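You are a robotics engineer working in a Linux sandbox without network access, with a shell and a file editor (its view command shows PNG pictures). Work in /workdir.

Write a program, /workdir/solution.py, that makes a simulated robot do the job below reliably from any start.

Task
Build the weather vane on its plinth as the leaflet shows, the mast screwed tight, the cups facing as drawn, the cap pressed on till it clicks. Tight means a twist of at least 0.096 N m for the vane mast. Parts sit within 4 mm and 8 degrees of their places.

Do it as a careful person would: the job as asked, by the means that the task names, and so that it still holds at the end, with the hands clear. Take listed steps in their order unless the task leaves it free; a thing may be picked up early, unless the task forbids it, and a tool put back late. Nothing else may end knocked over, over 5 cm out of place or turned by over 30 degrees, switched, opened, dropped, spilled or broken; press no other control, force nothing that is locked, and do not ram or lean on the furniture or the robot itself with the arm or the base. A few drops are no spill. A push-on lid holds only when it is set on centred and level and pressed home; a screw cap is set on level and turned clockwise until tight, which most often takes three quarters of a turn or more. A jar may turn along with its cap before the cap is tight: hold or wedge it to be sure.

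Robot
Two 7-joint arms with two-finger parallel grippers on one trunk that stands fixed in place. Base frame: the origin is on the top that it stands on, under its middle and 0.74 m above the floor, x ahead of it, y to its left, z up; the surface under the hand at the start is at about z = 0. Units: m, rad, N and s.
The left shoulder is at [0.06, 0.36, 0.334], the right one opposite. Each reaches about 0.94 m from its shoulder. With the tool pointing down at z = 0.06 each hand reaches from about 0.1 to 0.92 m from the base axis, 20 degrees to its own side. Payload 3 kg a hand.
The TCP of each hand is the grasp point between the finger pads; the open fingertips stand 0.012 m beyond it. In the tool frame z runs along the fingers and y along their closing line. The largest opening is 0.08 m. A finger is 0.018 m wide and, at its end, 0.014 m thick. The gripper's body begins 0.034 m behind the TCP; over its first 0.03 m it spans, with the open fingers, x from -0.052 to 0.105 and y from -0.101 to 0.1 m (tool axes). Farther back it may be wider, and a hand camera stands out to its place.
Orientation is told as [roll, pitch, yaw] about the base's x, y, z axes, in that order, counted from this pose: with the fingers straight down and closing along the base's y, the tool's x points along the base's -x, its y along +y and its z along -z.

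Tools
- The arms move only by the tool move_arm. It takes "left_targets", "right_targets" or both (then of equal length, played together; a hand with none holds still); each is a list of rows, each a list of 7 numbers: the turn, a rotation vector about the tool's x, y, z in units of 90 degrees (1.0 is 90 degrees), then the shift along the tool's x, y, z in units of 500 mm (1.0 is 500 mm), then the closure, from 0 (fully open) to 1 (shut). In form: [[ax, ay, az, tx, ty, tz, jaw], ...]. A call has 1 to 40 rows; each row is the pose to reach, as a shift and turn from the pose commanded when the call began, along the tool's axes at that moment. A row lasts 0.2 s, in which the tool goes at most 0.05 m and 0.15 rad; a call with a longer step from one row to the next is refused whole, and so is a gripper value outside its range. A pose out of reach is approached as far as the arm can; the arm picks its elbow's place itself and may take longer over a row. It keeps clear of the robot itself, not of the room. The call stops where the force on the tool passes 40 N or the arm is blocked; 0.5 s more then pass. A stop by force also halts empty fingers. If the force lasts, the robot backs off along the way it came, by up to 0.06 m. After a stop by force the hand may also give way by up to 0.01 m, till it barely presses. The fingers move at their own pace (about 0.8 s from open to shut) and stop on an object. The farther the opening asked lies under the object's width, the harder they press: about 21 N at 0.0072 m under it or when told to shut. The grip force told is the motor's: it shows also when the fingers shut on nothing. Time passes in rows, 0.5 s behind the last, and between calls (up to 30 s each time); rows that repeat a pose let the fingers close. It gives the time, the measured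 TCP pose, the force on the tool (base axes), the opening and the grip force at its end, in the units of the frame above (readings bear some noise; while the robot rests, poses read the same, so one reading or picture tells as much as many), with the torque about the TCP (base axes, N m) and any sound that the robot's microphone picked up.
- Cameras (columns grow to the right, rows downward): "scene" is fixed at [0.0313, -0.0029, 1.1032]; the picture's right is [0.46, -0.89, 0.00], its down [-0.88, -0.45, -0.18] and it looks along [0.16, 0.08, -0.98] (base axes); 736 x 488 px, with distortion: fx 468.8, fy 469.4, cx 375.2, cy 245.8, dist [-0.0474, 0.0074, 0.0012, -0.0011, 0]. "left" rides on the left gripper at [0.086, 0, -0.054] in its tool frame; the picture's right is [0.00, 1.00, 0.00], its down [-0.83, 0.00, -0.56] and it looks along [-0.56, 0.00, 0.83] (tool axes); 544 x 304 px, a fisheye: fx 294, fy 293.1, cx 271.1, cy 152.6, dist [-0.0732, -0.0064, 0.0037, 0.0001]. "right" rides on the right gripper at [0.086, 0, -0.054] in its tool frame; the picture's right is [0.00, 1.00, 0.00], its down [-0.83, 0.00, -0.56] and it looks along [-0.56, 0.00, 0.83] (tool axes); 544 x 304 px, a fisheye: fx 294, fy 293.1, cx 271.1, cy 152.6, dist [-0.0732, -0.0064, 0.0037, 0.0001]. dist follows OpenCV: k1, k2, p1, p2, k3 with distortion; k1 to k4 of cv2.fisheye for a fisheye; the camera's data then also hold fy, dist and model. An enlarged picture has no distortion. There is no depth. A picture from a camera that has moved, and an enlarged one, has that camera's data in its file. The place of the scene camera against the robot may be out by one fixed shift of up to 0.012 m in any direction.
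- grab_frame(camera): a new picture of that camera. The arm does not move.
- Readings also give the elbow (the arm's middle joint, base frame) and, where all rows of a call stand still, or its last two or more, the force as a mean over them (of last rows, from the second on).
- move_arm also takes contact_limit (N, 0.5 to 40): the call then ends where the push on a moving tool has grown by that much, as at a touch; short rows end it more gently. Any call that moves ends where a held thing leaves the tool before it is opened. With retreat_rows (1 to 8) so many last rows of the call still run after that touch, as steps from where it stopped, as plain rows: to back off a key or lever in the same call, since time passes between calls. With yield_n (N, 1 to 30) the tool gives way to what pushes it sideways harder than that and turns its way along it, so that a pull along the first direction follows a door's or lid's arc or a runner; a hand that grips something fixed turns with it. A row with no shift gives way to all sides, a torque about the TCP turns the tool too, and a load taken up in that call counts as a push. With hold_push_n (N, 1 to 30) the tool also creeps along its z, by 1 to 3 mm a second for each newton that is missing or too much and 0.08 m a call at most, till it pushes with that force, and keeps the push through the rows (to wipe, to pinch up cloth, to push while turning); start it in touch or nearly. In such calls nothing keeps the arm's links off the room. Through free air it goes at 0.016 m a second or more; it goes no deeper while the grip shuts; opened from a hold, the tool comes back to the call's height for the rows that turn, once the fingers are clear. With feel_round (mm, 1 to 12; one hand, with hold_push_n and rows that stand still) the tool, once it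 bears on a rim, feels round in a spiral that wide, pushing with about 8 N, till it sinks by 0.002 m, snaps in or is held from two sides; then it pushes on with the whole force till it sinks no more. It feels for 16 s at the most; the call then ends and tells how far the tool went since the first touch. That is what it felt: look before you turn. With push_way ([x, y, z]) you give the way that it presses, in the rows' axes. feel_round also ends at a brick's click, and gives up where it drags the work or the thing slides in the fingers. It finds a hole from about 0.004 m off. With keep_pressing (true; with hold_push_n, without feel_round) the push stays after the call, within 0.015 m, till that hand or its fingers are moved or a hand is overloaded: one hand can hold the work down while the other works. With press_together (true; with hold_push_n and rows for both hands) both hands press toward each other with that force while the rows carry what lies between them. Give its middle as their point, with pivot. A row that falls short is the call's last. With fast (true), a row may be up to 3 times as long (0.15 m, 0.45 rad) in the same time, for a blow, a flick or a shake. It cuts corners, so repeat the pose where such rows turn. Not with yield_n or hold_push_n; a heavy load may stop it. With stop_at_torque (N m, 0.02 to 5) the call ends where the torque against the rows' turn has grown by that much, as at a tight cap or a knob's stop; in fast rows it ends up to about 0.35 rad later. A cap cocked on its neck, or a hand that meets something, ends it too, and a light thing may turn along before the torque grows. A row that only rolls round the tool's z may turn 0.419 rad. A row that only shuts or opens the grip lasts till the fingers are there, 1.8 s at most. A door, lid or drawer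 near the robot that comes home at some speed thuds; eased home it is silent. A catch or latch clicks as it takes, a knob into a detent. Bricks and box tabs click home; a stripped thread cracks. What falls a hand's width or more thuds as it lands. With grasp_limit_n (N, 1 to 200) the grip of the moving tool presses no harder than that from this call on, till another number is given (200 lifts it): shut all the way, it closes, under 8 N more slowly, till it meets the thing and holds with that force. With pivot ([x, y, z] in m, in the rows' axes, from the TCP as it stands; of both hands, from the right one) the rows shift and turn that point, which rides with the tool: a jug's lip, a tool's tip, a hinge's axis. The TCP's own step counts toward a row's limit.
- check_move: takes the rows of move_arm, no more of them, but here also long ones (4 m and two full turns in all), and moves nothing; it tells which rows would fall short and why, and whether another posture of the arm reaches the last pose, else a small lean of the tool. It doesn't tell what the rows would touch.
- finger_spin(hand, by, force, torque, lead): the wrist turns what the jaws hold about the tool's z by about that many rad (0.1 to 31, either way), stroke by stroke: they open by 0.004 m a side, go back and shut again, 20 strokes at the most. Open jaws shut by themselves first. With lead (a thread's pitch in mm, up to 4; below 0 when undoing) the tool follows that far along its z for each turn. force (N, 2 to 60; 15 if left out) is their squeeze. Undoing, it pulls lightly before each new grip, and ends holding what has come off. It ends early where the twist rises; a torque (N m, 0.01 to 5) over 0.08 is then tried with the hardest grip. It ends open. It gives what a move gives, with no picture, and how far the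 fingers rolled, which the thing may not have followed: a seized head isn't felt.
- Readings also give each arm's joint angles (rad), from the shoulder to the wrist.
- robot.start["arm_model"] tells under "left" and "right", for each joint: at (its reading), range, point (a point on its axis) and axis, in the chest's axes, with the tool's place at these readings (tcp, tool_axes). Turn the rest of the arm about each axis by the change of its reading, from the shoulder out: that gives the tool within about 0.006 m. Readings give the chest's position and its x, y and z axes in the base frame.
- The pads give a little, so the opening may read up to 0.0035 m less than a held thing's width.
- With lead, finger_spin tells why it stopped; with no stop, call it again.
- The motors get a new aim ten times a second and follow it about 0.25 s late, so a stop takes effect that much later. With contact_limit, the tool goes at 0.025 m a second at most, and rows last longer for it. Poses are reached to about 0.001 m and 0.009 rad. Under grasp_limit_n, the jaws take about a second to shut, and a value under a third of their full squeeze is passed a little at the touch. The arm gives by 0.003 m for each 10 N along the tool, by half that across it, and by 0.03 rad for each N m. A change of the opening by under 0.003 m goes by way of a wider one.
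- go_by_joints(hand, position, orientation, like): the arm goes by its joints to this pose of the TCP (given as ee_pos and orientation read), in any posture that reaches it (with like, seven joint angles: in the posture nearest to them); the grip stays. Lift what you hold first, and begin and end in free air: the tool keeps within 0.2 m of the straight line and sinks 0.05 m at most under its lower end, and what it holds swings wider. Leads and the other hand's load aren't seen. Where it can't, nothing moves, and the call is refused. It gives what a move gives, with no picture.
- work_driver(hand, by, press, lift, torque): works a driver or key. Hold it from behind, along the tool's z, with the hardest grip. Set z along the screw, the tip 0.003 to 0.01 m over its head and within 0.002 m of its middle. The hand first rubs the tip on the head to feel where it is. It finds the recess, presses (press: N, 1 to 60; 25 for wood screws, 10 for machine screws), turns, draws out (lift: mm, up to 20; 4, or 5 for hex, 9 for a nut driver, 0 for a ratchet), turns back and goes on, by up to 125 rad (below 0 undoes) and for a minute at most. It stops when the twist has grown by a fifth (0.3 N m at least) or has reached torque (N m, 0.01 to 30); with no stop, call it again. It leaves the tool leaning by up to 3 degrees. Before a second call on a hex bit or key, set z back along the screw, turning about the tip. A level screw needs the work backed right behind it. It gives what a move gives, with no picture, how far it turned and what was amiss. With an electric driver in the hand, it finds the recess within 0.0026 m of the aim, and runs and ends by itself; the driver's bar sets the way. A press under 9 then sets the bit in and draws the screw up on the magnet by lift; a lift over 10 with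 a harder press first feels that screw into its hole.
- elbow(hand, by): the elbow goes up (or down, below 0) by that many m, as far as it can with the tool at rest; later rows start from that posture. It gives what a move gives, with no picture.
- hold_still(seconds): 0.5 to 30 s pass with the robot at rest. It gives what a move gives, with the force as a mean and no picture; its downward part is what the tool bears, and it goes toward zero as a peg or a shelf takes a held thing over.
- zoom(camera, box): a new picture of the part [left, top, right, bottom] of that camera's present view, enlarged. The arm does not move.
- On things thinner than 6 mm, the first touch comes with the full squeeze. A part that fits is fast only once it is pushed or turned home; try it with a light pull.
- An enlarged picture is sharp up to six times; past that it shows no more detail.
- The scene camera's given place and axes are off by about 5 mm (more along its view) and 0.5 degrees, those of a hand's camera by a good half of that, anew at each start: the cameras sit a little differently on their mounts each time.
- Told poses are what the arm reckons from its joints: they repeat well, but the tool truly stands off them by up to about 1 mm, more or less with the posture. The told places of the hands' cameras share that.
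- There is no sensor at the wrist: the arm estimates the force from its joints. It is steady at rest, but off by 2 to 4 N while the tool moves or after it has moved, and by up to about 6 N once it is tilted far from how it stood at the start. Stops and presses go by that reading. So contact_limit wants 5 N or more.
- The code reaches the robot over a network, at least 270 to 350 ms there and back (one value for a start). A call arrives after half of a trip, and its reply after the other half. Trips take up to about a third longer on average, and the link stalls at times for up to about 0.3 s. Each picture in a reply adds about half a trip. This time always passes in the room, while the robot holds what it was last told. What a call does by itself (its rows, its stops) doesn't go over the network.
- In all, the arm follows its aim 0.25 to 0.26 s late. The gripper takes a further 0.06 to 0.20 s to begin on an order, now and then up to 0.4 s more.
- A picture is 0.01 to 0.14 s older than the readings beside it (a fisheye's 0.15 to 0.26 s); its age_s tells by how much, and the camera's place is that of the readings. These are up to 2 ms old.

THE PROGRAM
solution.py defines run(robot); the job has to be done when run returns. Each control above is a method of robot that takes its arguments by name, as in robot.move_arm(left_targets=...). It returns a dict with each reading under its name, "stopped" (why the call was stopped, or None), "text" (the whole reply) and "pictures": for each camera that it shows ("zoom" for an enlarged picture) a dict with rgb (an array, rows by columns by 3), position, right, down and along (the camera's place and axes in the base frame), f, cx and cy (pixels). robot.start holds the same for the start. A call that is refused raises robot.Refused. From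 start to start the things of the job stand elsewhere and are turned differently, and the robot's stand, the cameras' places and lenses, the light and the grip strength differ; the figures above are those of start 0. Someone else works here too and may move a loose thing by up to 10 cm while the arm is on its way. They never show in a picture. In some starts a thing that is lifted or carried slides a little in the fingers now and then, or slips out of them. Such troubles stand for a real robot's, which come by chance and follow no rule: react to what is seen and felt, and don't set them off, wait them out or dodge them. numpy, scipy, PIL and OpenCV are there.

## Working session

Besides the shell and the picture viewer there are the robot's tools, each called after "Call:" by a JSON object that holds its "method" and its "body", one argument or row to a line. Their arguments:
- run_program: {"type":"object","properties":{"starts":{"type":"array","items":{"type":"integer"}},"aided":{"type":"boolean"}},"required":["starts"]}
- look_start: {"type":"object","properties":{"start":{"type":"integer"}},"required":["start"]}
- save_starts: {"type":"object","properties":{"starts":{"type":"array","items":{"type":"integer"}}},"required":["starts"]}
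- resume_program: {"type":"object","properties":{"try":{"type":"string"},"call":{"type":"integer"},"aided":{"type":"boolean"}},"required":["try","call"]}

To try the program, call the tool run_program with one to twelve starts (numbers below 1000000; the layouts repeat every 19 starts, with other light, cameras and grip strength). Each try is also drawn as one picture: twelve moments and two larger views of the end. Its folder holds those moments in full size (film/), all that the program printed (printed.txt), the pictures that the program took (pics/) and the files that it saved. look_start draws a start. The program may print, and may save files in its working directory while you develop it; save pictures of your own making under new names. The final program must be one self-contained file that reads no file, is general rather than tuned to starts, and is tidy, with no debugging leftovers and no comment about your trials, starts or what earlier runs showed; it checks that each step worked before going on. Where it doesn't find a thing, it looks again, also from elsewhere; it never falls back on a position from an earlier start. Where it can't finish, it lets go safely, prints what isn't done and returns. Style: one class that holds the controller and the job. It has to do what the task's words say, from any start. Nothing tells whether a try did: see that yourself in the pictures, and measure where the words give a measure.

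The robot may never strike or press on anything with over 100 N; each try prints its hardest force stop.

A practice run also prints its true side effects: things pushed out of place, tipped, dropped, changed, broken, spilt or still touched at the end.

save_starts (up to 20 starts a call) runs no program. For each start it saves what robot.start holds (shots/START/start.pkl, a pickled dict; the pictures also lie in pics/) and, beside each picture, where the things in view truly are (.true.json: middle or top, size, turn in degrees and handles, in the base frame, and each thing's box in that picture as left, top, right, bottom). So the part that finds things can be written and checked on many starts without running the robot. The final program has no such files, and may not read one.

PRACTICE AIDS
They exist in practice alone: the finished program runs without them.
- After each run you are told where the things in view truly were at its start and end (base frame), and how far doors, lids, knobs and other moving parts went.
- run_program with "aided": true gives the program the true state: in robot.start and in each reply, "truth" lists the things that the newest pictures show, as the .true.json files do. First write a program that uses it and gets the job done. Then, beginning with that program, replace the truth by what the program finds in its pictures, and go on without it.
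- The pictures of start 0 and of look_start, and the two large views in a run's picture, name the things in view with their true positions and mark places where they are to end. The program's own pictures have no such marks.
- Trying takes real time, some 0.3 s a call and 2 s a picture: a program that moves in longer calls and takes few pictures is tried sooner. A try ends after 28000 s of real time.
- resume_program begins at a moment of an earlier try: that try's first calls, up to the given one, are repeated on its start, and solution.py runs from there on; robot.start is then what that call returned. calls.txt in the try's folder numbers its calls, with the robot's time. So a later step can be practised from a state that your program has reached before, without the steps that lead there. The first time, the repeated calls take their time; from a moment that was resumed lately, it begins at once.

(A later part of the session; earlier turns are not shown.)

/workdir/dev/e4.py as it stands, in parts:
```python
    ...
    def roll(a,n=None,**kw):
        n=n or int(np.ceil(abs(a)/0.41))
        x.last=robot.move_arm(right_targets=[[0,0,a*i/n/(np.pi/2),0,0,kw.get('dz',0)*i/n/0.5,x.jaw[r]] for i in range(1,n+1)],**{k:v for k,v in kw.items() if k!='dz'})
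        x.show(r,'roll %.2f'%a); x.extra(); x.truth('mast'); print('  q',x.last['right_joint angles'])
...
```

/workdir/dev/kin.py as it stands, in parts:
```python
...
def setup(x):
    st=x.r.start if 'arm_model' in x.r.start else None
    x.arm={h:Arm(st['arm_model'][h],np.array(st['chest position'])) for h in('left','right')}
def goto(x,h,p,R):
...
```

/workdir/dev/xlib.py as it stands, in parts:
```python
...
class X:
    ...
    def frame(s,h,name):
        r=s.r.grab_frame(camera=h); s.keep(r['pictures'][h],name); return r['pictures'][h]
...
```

View /tmp/a.png

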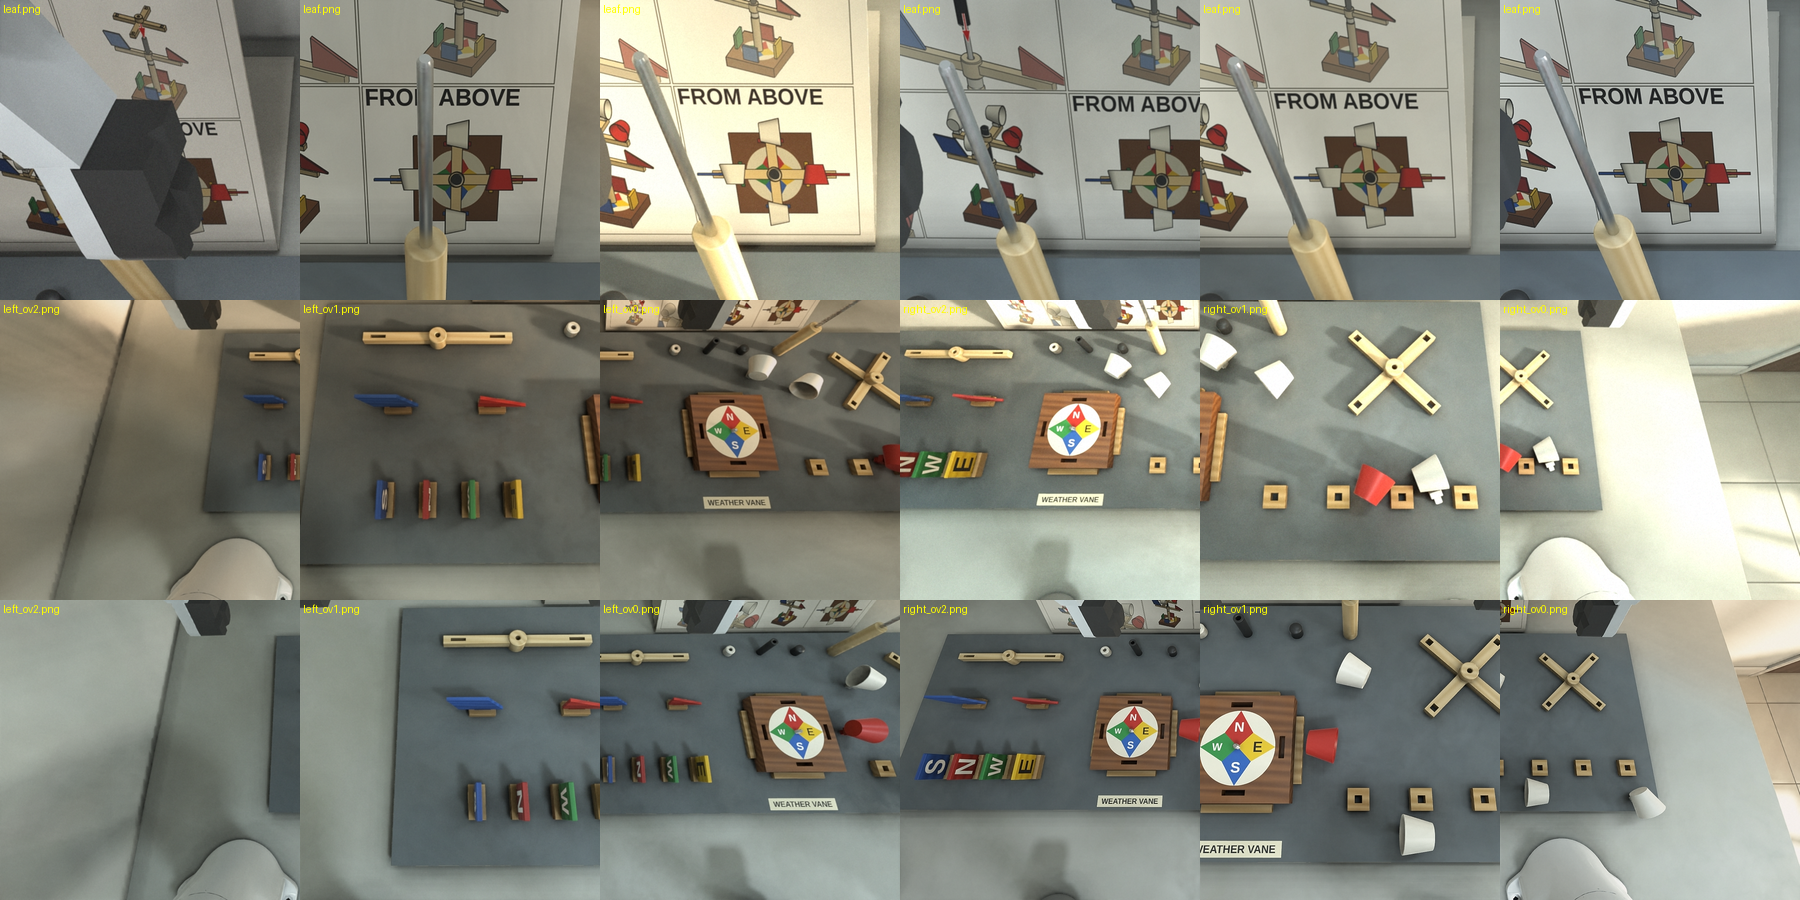

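View /tmp/b.png

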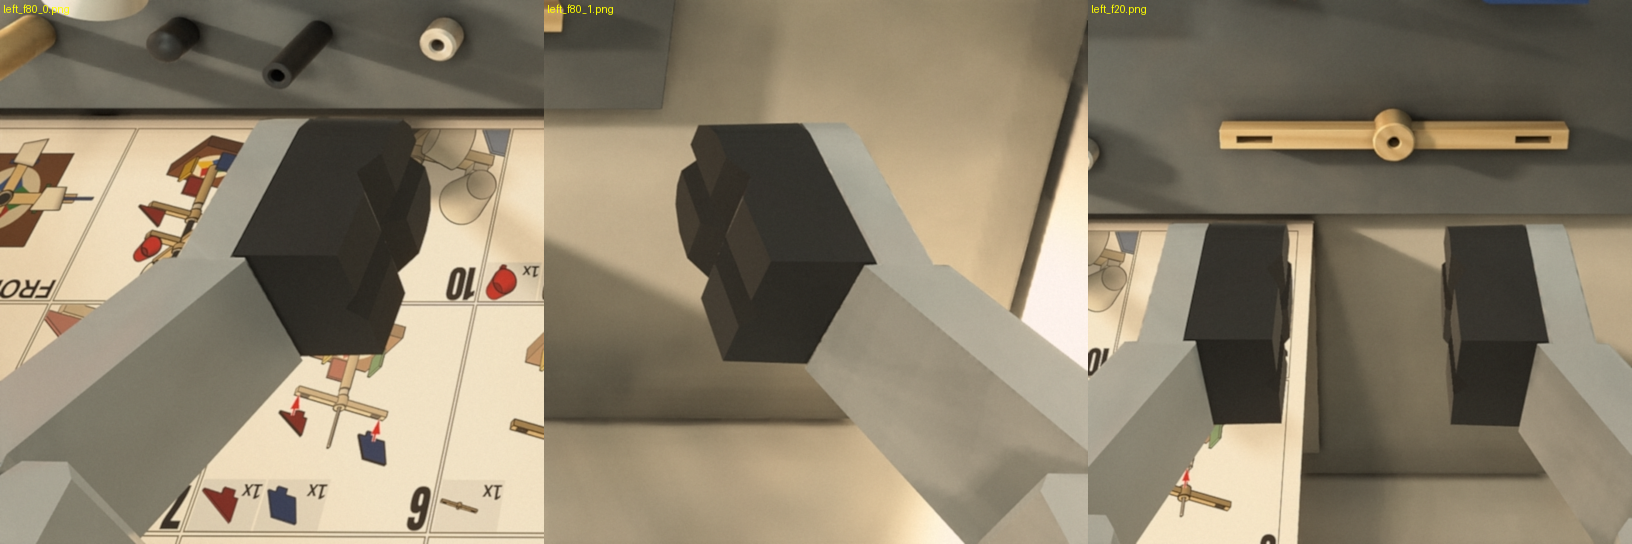

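```bash
cd /workdir; cat > dev/p1_geom.py <<'EOF'
"""Builds the weather vane kit on its plinth with two arms.

Every part has a small solid model.  Parts are found by colour and outline, and their poses are refined by laying
the model's edges on enlarged pictures of the hand cameras.  One hand carries a part while the other one watches
it from the side until it is over its seat.  Lengths are metres, except in the models, which are in millimetres.
"""
import itertools
from types import SimpleNamespace as Record

import cv2
import numpy as np
from scipy.spatial import ConvexHull
from scipy.spatial.transform import Rotation

MM = 0.001
PI = np.pi
X, Y, Z = np.eye(3)


# ---------------------------------------------------------------------------------------------------- geometry

def rot(vector):
    return Rotation.from_rotvec(np.array(vector, float)).as_matrix()


def rotvec(matrix):
    return Rotation.from_matrix(matrix).as_rotvec()


def pose(position=(0, 0, 0), turn=np.eye(3)):
    T = np.eye(4)
    T[:3, :3], T[:3, 3] = turn, position
    return T


def inv(T):
    return pose(-T[:3, :3].T @ T[:3, 3], T[:3, :3].T)


def apply(T, points):
    return np.asarray(points) @ T[:3, :3].T + T[:3, 3]


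def shifted(T, shift):
    return pose(T[:3, 3] + shift, T[:3, :3])


def twisted(T, twist, about):
    """T shifted by twist[:3] and turned by twist[3:] about a point, all in the base frame."""
    turn = rot(twist[3:])
    return pose(about + twist[:3] + turn @ (T[:3, 3] - about), turn @ T[:3, :3])


def norm(vectors):
    return np.linalg.norm(vectors, axis=-1)


def unit(vectors):
    return vectors / (norm(vectors)[..., None] + 1e-12)


def angle(a, b):
    return np.arccos(np.clip(unit(a) @ unit(b), -1, 1))


def heading(vector):
    return np.arctan2(vector[1], vector[0])


def wrap(value, period=2 * PI):
    return (value + period / 2) % period - period / 2


def aligning(a, b):
    """The least rotation that takes the direction a to b."""
    axis = np.cross(a, b)
    return rot(unit(axis if norm(axis) > 1e-9 else np.cross(a, [0.6, 0.8, 0.0])) * angle(a, b))


# ------------------------------------------------------------------------------------------------ solid models

def box(x, y, z, bevel=0.0):
    """Corners of a box; each argument is a range or a width about zero."""
    spans = [s if np.ndim(s) else (-s / 2, s / 2) for s in (x, y, z)]
    corners = np.array(list(itertools.product(*[(a + bevel, b - bevel) for a, b in spans])))
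    if not bevel:
        return corners
    ball = unit(np.array([v for v in itertools.product((-1, -0.42, 0, 0.42, 1), repeat=3) if np.abs(v).max() == 1]))
    return (corners[:, None] + bevel * ball).reshape(-1, 3)


def ring(radius, z, n=48):
    a = np.arange(n) * 2 * PI / n
    return np.stack([radius * np.cos(a), radius * np.sin(a), np.full(n, z)], 1)


def lathe(*profile):
    return np.concatenate([ring(radius, z) for radius, z in profile])


def drum(radius, low, high, bevel):
    return lathe((radius - bevel, low), (radius, low + bevel), (radius, high - bevel), (radius - bevel, high))


def plate(outline, thickness):
    return np.array([(x, y, z) for x, z in outline for y in (-thickness / 2, thickness / 2)])


def hole(x, length, width, z):
    """The rim of a rectangular hole in a face that looks up."""
    return np.array([(x + a * length / 2, b * width / 2, z) for a, b in ((-1, -1), (1, -1), (1, 1), (-1, 1))]), Z


def around(items, count):
    """Copies of point sets or marks, turned evenly about z."""
    turns = [rot(Z * k * 2 * PI / count).T for k in range(count)]
    return [(item[0] @ R, item[1] @ R) if isinstance(item, tuple) else item @ R for R in turns for item in items]


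def model(solids, marks=()):
    """A union of convex solids with lines drawn on it, as planes, edges and points on its surface."""
    m = Record(solids=[], planes=[], ends=[], normals=[], sharp=[])
    for points in solids:
        hull = ConvexHull(points * MM)
        m.solids.append(hull.points[hull.vertices])
        m.planes.append(np.unique(hull.equations.round(7), axis=0))
        faces = hull.equations[:, :3]
        for i, k in itertools.product(range(len(faces)), range(3)):
            j = hull.neighbors[i, k]
            bend = faces[i] @ faces[j]
            if i < j and bend < 0.99999:
                m.ends.append(hull.points[np.delete(hull.simplices[i], k)])
                m.normals.append((faces[i], faces[j]))
                m.sharp.append(bend < 0.85)
    for loop, normal in marks:
        for a, b in zip(loop, np.roll(loop, -1, 0)) if len(loop) > 2 else [loop]:
            m.ends.append(np.array([a, b]) * MM)
            m.normals.append((normal, normal))
            m.sharp.append(True)
    m.ends, m.normals, m.sharp = np.array(m.ends), np.array(m.normals), np.array(m.sharp)
    m.corners = np.concatenate(m.solids) if solids else m.ends.reshape(-1, 3)
    m.middle = (m.corners.min(0) + m.corners.max(0)) / 2
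    m.radius = norm(m.corners - m.middle).max()
    return m
EOF
cat > dev/p3_fit.py <<'EOF'


# ----------------------------------------------------------------------------------- laying models on pictures

def make_view(rgb, T, f, cx, cy):
    """A picture without distortion; T is the camera's pose (x to the right, y down, z along the view)."""
    return Record(rgb=rgb, smooth=cv2.GaussianBlur(rgb.astype(np.float32), (0, 0), 0.9), T=T, f=f,
                  centre=np.array([cx, cy]), size=np.array(rgb.shape[1::-1]), slack=None)


def project(view, points):
    local = apply(inv(view.T), points)
    return view.f * local[..., :2] / np.maximum(local[..., 2:], 1e-3) + view.centre


def back_project(view, pixels, height):
    rays = np.insert((np.asarray(pixels, float) - view.centre) / view.f, 2, 1, axis=-1) @ view.T[:3, :3].T
    return view.T[:3, 3] + rays * (height - view.T[2, 3]) / rays[..., 2:]


def hidden(eye, points, things, grow=-0.15 * MM):
    """Which of the points the things hide from the eye."""
    result = np.zeros(len(points), bool)
    for thing in things:
        back = inv(thing.T)
        start, local = apply(back, eye), apply(back, points)
        rays = unit(local - start)
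        near = np.flatnonzero(norm(np.cross(thing.model.middle - start, rays)) < thing.model.radius + grow)
        for planes in thing.model.planes if len(near) else ():
            height = planes[:, :3] @ start + planes[:, 3] - grow
            rate = (local[near] - start) @ planes[:, :3].T
            cut = -height / np.where(np.abs(rate) < 1e-12, 1e-12, rate)
            enter = np.where(rate < 0, cut, 0).max(1)
            result[near] |= enter < np.where(rate >= 0, cut, 1).min(1).clip(max=1)
    return result


def edge_points(view, thing, others=(), count=350):
    """Points on the visible edges of a thing: their places, pixels, and the edges' normals in the picture."""
    m, eye = thing.model, view.T[:3, 3]
    facing = np.einsum('ek,ejk->ej', unit(apply(inv(thing.T), eye) - m.ends.mean(1)), m.normals)
    outline = (facing[:, 0] > 0) != (facing[:, 1] > 0)
    chosen = outline | (m.sharp & (facing.min(1) > 0.08))
    ends = apply(thing.T, m.ends[chosen])
    pixels = project(view, ends)
    lengths = norm(pixels[:, 1] - pixels[:, 0]).clip(1e-6, 3000)
    total = np.cumsum(lengths)
    stations = np.arange(1.0, total[-1], max(2.0, total[-1] / (3 * count))) if len(total) else np.zeros(0)
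    index = np.searchsorted(total, stations)
    share = ((total[index] - stations) / lengths[index])[:, None]
    points = ends[index, 0] * share + ends[index, 1] * (1 - share)
    normals = unit(pixels[index, 1] - pixels[index, 0])[:, ::-1] * (1, -1)
    at = project(view, points)
    keep = np.flatnonzero((at > 4).all(1) & (at < view.size - 5).all(1) & ((points - eye) @ view.T[:3, 2] > 0.02))
    keep = keep[~hidden(eye, points[keep], [thing]) & ~hidden(eye, points[keep], others, 0.2 * MM)]
    keep = keep[np.linspace(0, len(keep) - 1, min(count, len(keep))).astype(int)]
    return points[keep], at[keep], normals[keep]


def edge_strength(view, pixels, normals, reach):
    """How marked an edge is (0 to 1) at each whole-pixel step along the normals."""
    steps = np.arange(-reach - 1, reach + 2)[None, :, None]
    profile = 0
    for side in (-1.5, 0, 1.5):
        grid = (pixels + side * normals[:, ::-1] * (1, -1))[:, None] + steps * normals[:, None]
        profile = profile + cv2.remap(view.smooth, grid.astype(np.float32), None, cv2.INTER_LINEAR,
                                      borderMode=cv2.BORDER_REPLICATE) / 3
    slope = norm(profile[:, 2:] - profile[:, :-2]) / (profile[:, 1:-1].mean(2) + 40)
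    return slope / (slope + 0.08)


def nearest_edge(strength, expected, spread):
    """The offset and strength of the edge that best suits the expected offset, for each point."""
    reach = strength.shape[1] // 2
    left, middle, right = strength[:, :-2], strength[:, 1:-1], strength[:, 2:]
    slopes = [s / (1 - s) for s in (left, middle, right)]
    offsets = np.arange(1 - reach, reach) + np.clip(
        0.5 * (slopes[0] - slopes[2]) / (slopes[0] - 2 * slopes[1] + slopes[2] - 1e-9), -0.5, 0.5)
    peaks = np.where((middle >= left) & (middle > right) & (middle > 0.2), middle, 0)
    best = (peaks ** 2 * np.exp(-0.5 * ((offsets - expected[:, None]) / spread) ** 2)).argmax(1)
    rows = np.arange(len(best))
    return offsets[rows, best], peaks[rows, best]


def fit(views, things, others=(), search=True):
    """Moves the things so that their edges lie on those in the views.

    thing.slack and view.slack (None for a fixed camera) tell how far each may be off, as a shift and a turn along
    the base axes.  Each thing gets its new pose T, its `match` (the share of its edges that were found) and `seen`.
    """
    movers = list(things) + [view for view in views if view.slack is not None]
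    slack = np.concatenate([mover.slack for mover in movers]) + 1e-7
    first = [mover.T for mover in movers]
    pivots = [apply(thing.T, getattr(thing, 'pivot', thing.model.middle)) for thing in things]
    pivots += [pivots[0]] * (len(movers) - len(things))
    state = np.zeros(len(slack))
    for stage in range(0 if search else 1, 4):
        rows, samples, owners = [], [], []
        for view, (k, thing) in itertools.product(views, enumerate(things)):
            points, pixels, normals = edge_points(view, thing, [t for t in (*things, *others) if t is not thing])
            if not len(points):
                continue
            depth = (points - view.T[:3, 3]) @ view.T[:3, 2]
            lean = -((pixels - view.centre) * normals).sum(1, keepdims=True) / view.f
            gain = np.hstack([normals, lean]) @ view.T[:3, :3].T * (view.f / depth)[:, None]
            row = np.zeros((len(points), len(slack)))
            for j, mover in enumerate(movers):
                if mover is thing or mover is view:
                    lever = points - pivots[j] - state[6 * j:6 * j + 3] * slack[6 * j:6 * j + 3]
                    row[:, 6 * j:6 * j + 6] = np.hstack([gain, np.cross(lever, gain)]) * (1 if j == k else -1)
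            rows.append(row * slack)
            samples.append((view, pixels, normals, np.maximum(0.6, 0.08 * MM * view.f / depth)))
            owners.append(np.full(len(points), k))
        if not rows:
            for thing in things:
                thing.match, thing.seen = 0.0, 0
            return
        J, owners, noise = np.concatenate(rows), np.concatenate(owners), np.concatenate([s[3] for s in samples])
        reach = int(np.clip(2.5 * np.percentile(norm(J), 90), 8, 110)) if stage == 0 else 10
        strength = np.concatenate([edge_strength(*sample[:3], reach) for sample in samples])
        step = sample_step(J, strength) if stage == 0 else np.zeros(len(slack))
        for spread in (3.5, 2.5, 2.0, 1.5) if stage < 2 else (2.0, 1.5):
            offsets, peaks = nearest_edge(strength, J @ step, spread * noise[:, None] / 0.6)
            weights = peaks ** 2 / (1 + ((offsets - J @ step) / (spread * noise)) ** 2) ** 2 / (8 * noise ** 2)
            step = np.linalg.solve(J.T * weights @ J + np.eye(len(slack)), J.T @ (weights * offsets) - state)
        state += step
        for j, mover in enumerate(movers):
            mover.T = twisted(first[j], (state * slack)[6 * j:6 * j + 6], pivots[j])
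    found = (np.abs(offsets - J @ step) < 2.5 * noise) * np.clip((peaks - 0.15) / 0.2, 0, 1)
    for k, thing in enumerate(things):
        thing.seen = int((owners == k).sum())
        thing.match = float(found[owners == k].mean()) if thing.seen else 0.0


def sample_step(J, strength):
    """The step (in units of the slack) that puts the most points on edges, by sampling from coarse to fine."""
    random = np.random.default_rng(0)
    every = max(1, len(J) // 350)
    J, strength = J[::every].astype(np.float32), strength[::every].astype(np.float32)
    reach = strength.shape[1] // 2
    base = np.arange(len(J))[:, None] * strength.shape[1] + reach
    best, width = np.zeros((1, J.shape[1])), 1.0
    scale = np.median(norm(J))
    while True:
        blur = max(1.0, 0.3 * width * scale)
        span = 2 * int(blur / 2) + 1
        wide = cv2.GaussianBlur(cv2.dilate(strength, np.ones((1, span))), (0, 0), blur, sigmaY=0.01).ravel()
        trials = np.concatenate([best, best[random.integers(len(best), size=1500)]
                                 + width * random.standard_normal((1500, J.shape[1]))])
        offsets = np.rint(J @ trials.T.astype(np.float32)).astype(int).clip(-reach, reach)
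        scores = wide[base + offsets].mean(0) - 0.002 * (trials ** 2).sum(1)
        best = trials[np.argsort(-scores)[:40]]
        if width * scale < 2:
            return best[0]
        width *= 0.55
EOF
cat > dev/dims.py <<'EOF'
import sys,pickle,glob,json
exec(open('/workdir/dev/p1_geom.py').read()); exec(open('/workdir/dev/p3_fit.py').read())
from scipy.optimize import least_squares
from scipy.spatial import cKDTree
from PIL import Image
def told(p):
    u,_,v=np.linalg.svd(np.stack([p['right'],p['down'],p['along']],1)); return pose(p['position'],u@v)
def load(f,C=np.eye(4)):
    p=pickle.load(open(f,'rb')); v=make_view(p['rgb'],told(p)@C,p['f'],p['cx'],p['cy']); v.raw=p; return v
def overlay(view,things,others=(),scale=1):
    im=cv2.resize(view.rgb,None,fx=scale,fy=scale,interpolation=cv2.INTER_CUBIC) if scale!=1 else view.rgb.copy()
    for t in things:
        _,px,_=edge_points(view,t,[o for o in (*things,*others) if o is not t],300)
        for u,v in (px+0.5)*scale-0.5: cv2.circle(im,(int(round(u*8)),int(round(v*8))),6,(0,255,255),-1,cv2.LINE_AA,3)
    return im
def sheet(ims,cols,out='/tmp/a.png',size=544,flip=True):
    W=Image.new('RGB',(cols*size,size*((len(ims)+cols-1)//cols)))
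    for i,im in enumerate(ims):
        im=Image.fromarray(im[::-1,::-1] if flip else im); im.thumbnail((size,size),Image.LANCZOS); W.paste(im,((i%cols)*size,(i//cols)*size))
    W.save(out)
def fit_dims(build,par,free,groups,rounds=3,sig=2.0):
    """groups: list of (views,thing). thing.slack and view.slack act as priors."""
    par=dict(par); par0=dict(par)
    for r in range(rounds):
        m=build(**par); data=[]
        for views,t in groups:
            t.model=m; T0=t.T0; t.T=T0 if r==0 else t.T
            if r==0: fit(views,[t],getattr(t,'others',()))
            for v in views:
                _,px,n=edge_points(v,t,getattr(t,'others',()),500)
                reach=[14,8,5][min(r,2)]
                off,pk=nearest_edge(edge_strength(v,px,n,reach),np.zeros(len(px)),reach/2)
                k=pk>0.3; data.append((v,t,(px+off[:,None]*n)[k],n[k],pk[k]))
        movers=[t for _,t in groups]+[v for vs,_ in groups for v in vs if v.slack is not None]
        movers=list({id(o):o for o in movers}.values())
        for o in movers:
            if not hasattr(o,'T0'): o.T0=o.T
        def piv(o): return apply(o.T0,m.middle) if hasattr(o,'model') else [apply(t.T0,m.middle) for vs,t in groups if any(o is v for v in vs)][0]
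        def res_one(v,t,q,n,w,mm):
            tt=Record(model=mm,T=t.T); _,px,nn=edge_points(v,tt,(),2500)
            tree=cKDTree(np.hstack([px,4*np.stack([nn[:,0]**2-nn[:,1]**2,2*nn[:,0]*nn[:,1]],1)]))
            _,i=tree.query(np.hstack([q,4*np.stack([n[:,0]**2-n[:,1]**2,2*n[:,0]*n[:,1]],1)]))
            return ((q-px[i])*nn[i]).sum(1)*np.sign((nn[i]*n).sum(1))
        for it in range(4):
            m=build(**par); ms=[build(**{**par,k:par[k]+0.1}) for k in free]
            nP=len(free)+6*len(movers); H=np.zeros((nP,nP)); g=np.zeros(nP); allr=[]
            for v,t,q,n,w in data:
                r0=res_one(v,t,q,n,w,m); Jm=np.zeros((len(r0),nP))
                for j,mm in enumerate(ms): Jm[:,j]=np.clip((res_one(v,t,q,n,w,mm)-r0)/0.1,-40,40)
                P,px,nn=edge_points(v,Record(model=m,T=t.T),(),2500); P=P[cKDTree(px).query(q)[1]]
                depth=(P-v.T[:3,3])@v.T[:3,2]; gain=np.hstack([n,-((q-v.centre)*n).sum(1,keepdims=True)/v.f])@v.T[:3,:3].T*(v.f/depth)[:,None]
                for j,o in enumerate(movers):
                    if o is t or o is v: Jm[:,len(free)+6*j:len(free)+6*j+6]=np.hstack([gain,np.cross(P-piv(o),gain)])*(-1 if o is t else 1)
                ww=w**2/(1+(r0/[2.5,1.2,0.8][min(r,2)])**2)**2/4
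                H+=Jm.T*ww@Jm; g-=Jm.T@(ww*r0); allr.append(r0)
            for j,k in enumerate(free): H[j,j]+=1/sig**2; g[j]-=(par[k]-par0[k])/sig**2
            for j,o in enumerate(movers):
                s=slice(len(free)+6*j,len(free)+6*j+6); D=o.T@inv(o.T0); cur=np.r_[apply(D,piv(o))-piv(o),rotvec(D[:3,:3])]
                H[s,s]+=np.diag(1/(o.slack+1e-7)**2); g[s]-=cur/(o.slack+1e-7)**2
            d=np.linalg.solve(H,g)
            for j,k in enumerate(free): par[k]+=d[j]
            for j,o in enumerate(movers): o.T=twisted(o.T,d[len(free)+6*j:len(free)+6*j+6],piv(o))
    sd=np.sqrt(np.diag(np.linalg.inv(H)))
    print(' '.join(f'{k}={par[k]:.2f}({sd[j]:.2f})' for j,k in enumerate(free)),'med',np.median(np.abs(np.concatenate(allr))).round(2))
    for _,t in groups: t.model=build(**par)
    return par
def plinth(W=130,H=25,disc=45,tip=45,side=17.3,so=53,sl=26.6,sw=6.6,stud=3,sh=11,dz=0.0):
    return model([box(W,W,(-H,0)),lathe((stud,0),(stud,sh-0.9),(stud-0.9,sh))],
      [(ring(disc,dz,96),Z)]+around([(np.array([(0,0,dz),(side,side,dz)]),Z),(np.array([(side,side,dz),(tip,0,dz)]),Z),(np.array([(side,-side,dz),(tip,0,dz)]),Z),hole(so,sw,sl,0)],4))
EOF
cat > /tmp/t1.py <<'EOF'
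exec(open('/workdir/dev/dims.py').read())
import time
groups=[]
for s,yc in ((15,0),(12,0)):
  for h in('right','left'):
    vs=[load(f) for f in sorted(glob.glob(f'/workdir/runs/007_start{s}/{h}_pl?.pkl'))][::2]
    for v in vs:
        t=Record(model=plinth(),T=pose([0.305,yc-0.005,0.044]),slack=np.array([.003,.003,.003,.01,.01,.01]))
        t0=time.time(); fit([v],[t]); print((t.T[:3,3]*1000).round(2),np.degrees(rotvec(t.T[:3,:3])).round(2),round(t.match,2),t.seen,round(time.time()-t0,2))
        t.T0=t.T; groups.append(([v],t))
par=fit_dims(plinth,dict(W=130,H=25,disc=45,tip=45,side=17.3,so=53,sl=26.6,sw=6.6,stud=3,sh=11,dz=0.),['H','disc','tip','side','so','sl','sw','stud','sh','dz'],groups)
sheet([overlay(g[0][0],[g[1]]) for g in groups[:3]],3)
EOF
time python3 /tmp/t1.py
```

```text
[306.73  -5.15  46.24] [ 0.17 -0.15  0.07] 0.99 350 0.11
[305.59  -5.18  46.51] [-0.02 -0.06  0.11] 0.93 350 0.04
[304.83  -3.7   46.42] [0.26 0.   0.04] 0.93 350 0.06
[305.52  -7.46  42.24] [ 0.01 -0.1   0.08] 0.99 350 0.08
[302.37  -6.53  42.89] [ 0.18 -0.01  0.01] 0.93 350 0.04
[305.23  -2.83  42.96] [ 0.05 -0.23 -0.  ] 0.98 350 0.05
[305.41  -3.5   43.96] [ 0.05 -0.   -0.07] 0.97 350 0.04
[303.14  -5.06  43.82] [-0.2   0.04 -0.02] 0.92 350 0.04
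[306.37  -7.21  43.69] [ 0.14  0.04 -0.05] 0.91 350 0.04
[307.4   -5.24  31.52] [ 0.13  0.07 -0.09] 0.97 350 0.08
[308.44 -10.75  34.62] [ 0.58 -0.04 -0.04] 0.92 350 0.09
[302.54  -1.26  33.06] [-0.1   0.02 -0.08] 0.98 350 0.09
H=24.45(0.17) disc=45.27(0.03) tip=44.88(0.10) side=17.20(0.04) so=53.02(0.03) sl=26.39(0.12) sw=6.33(0.05) stud=3.01(0.05) sh=11.20(0.08) dz=0.44(0.07) med 0.14
real	0m16.237s
user	0m23.811s
sys	0m0.273s
```

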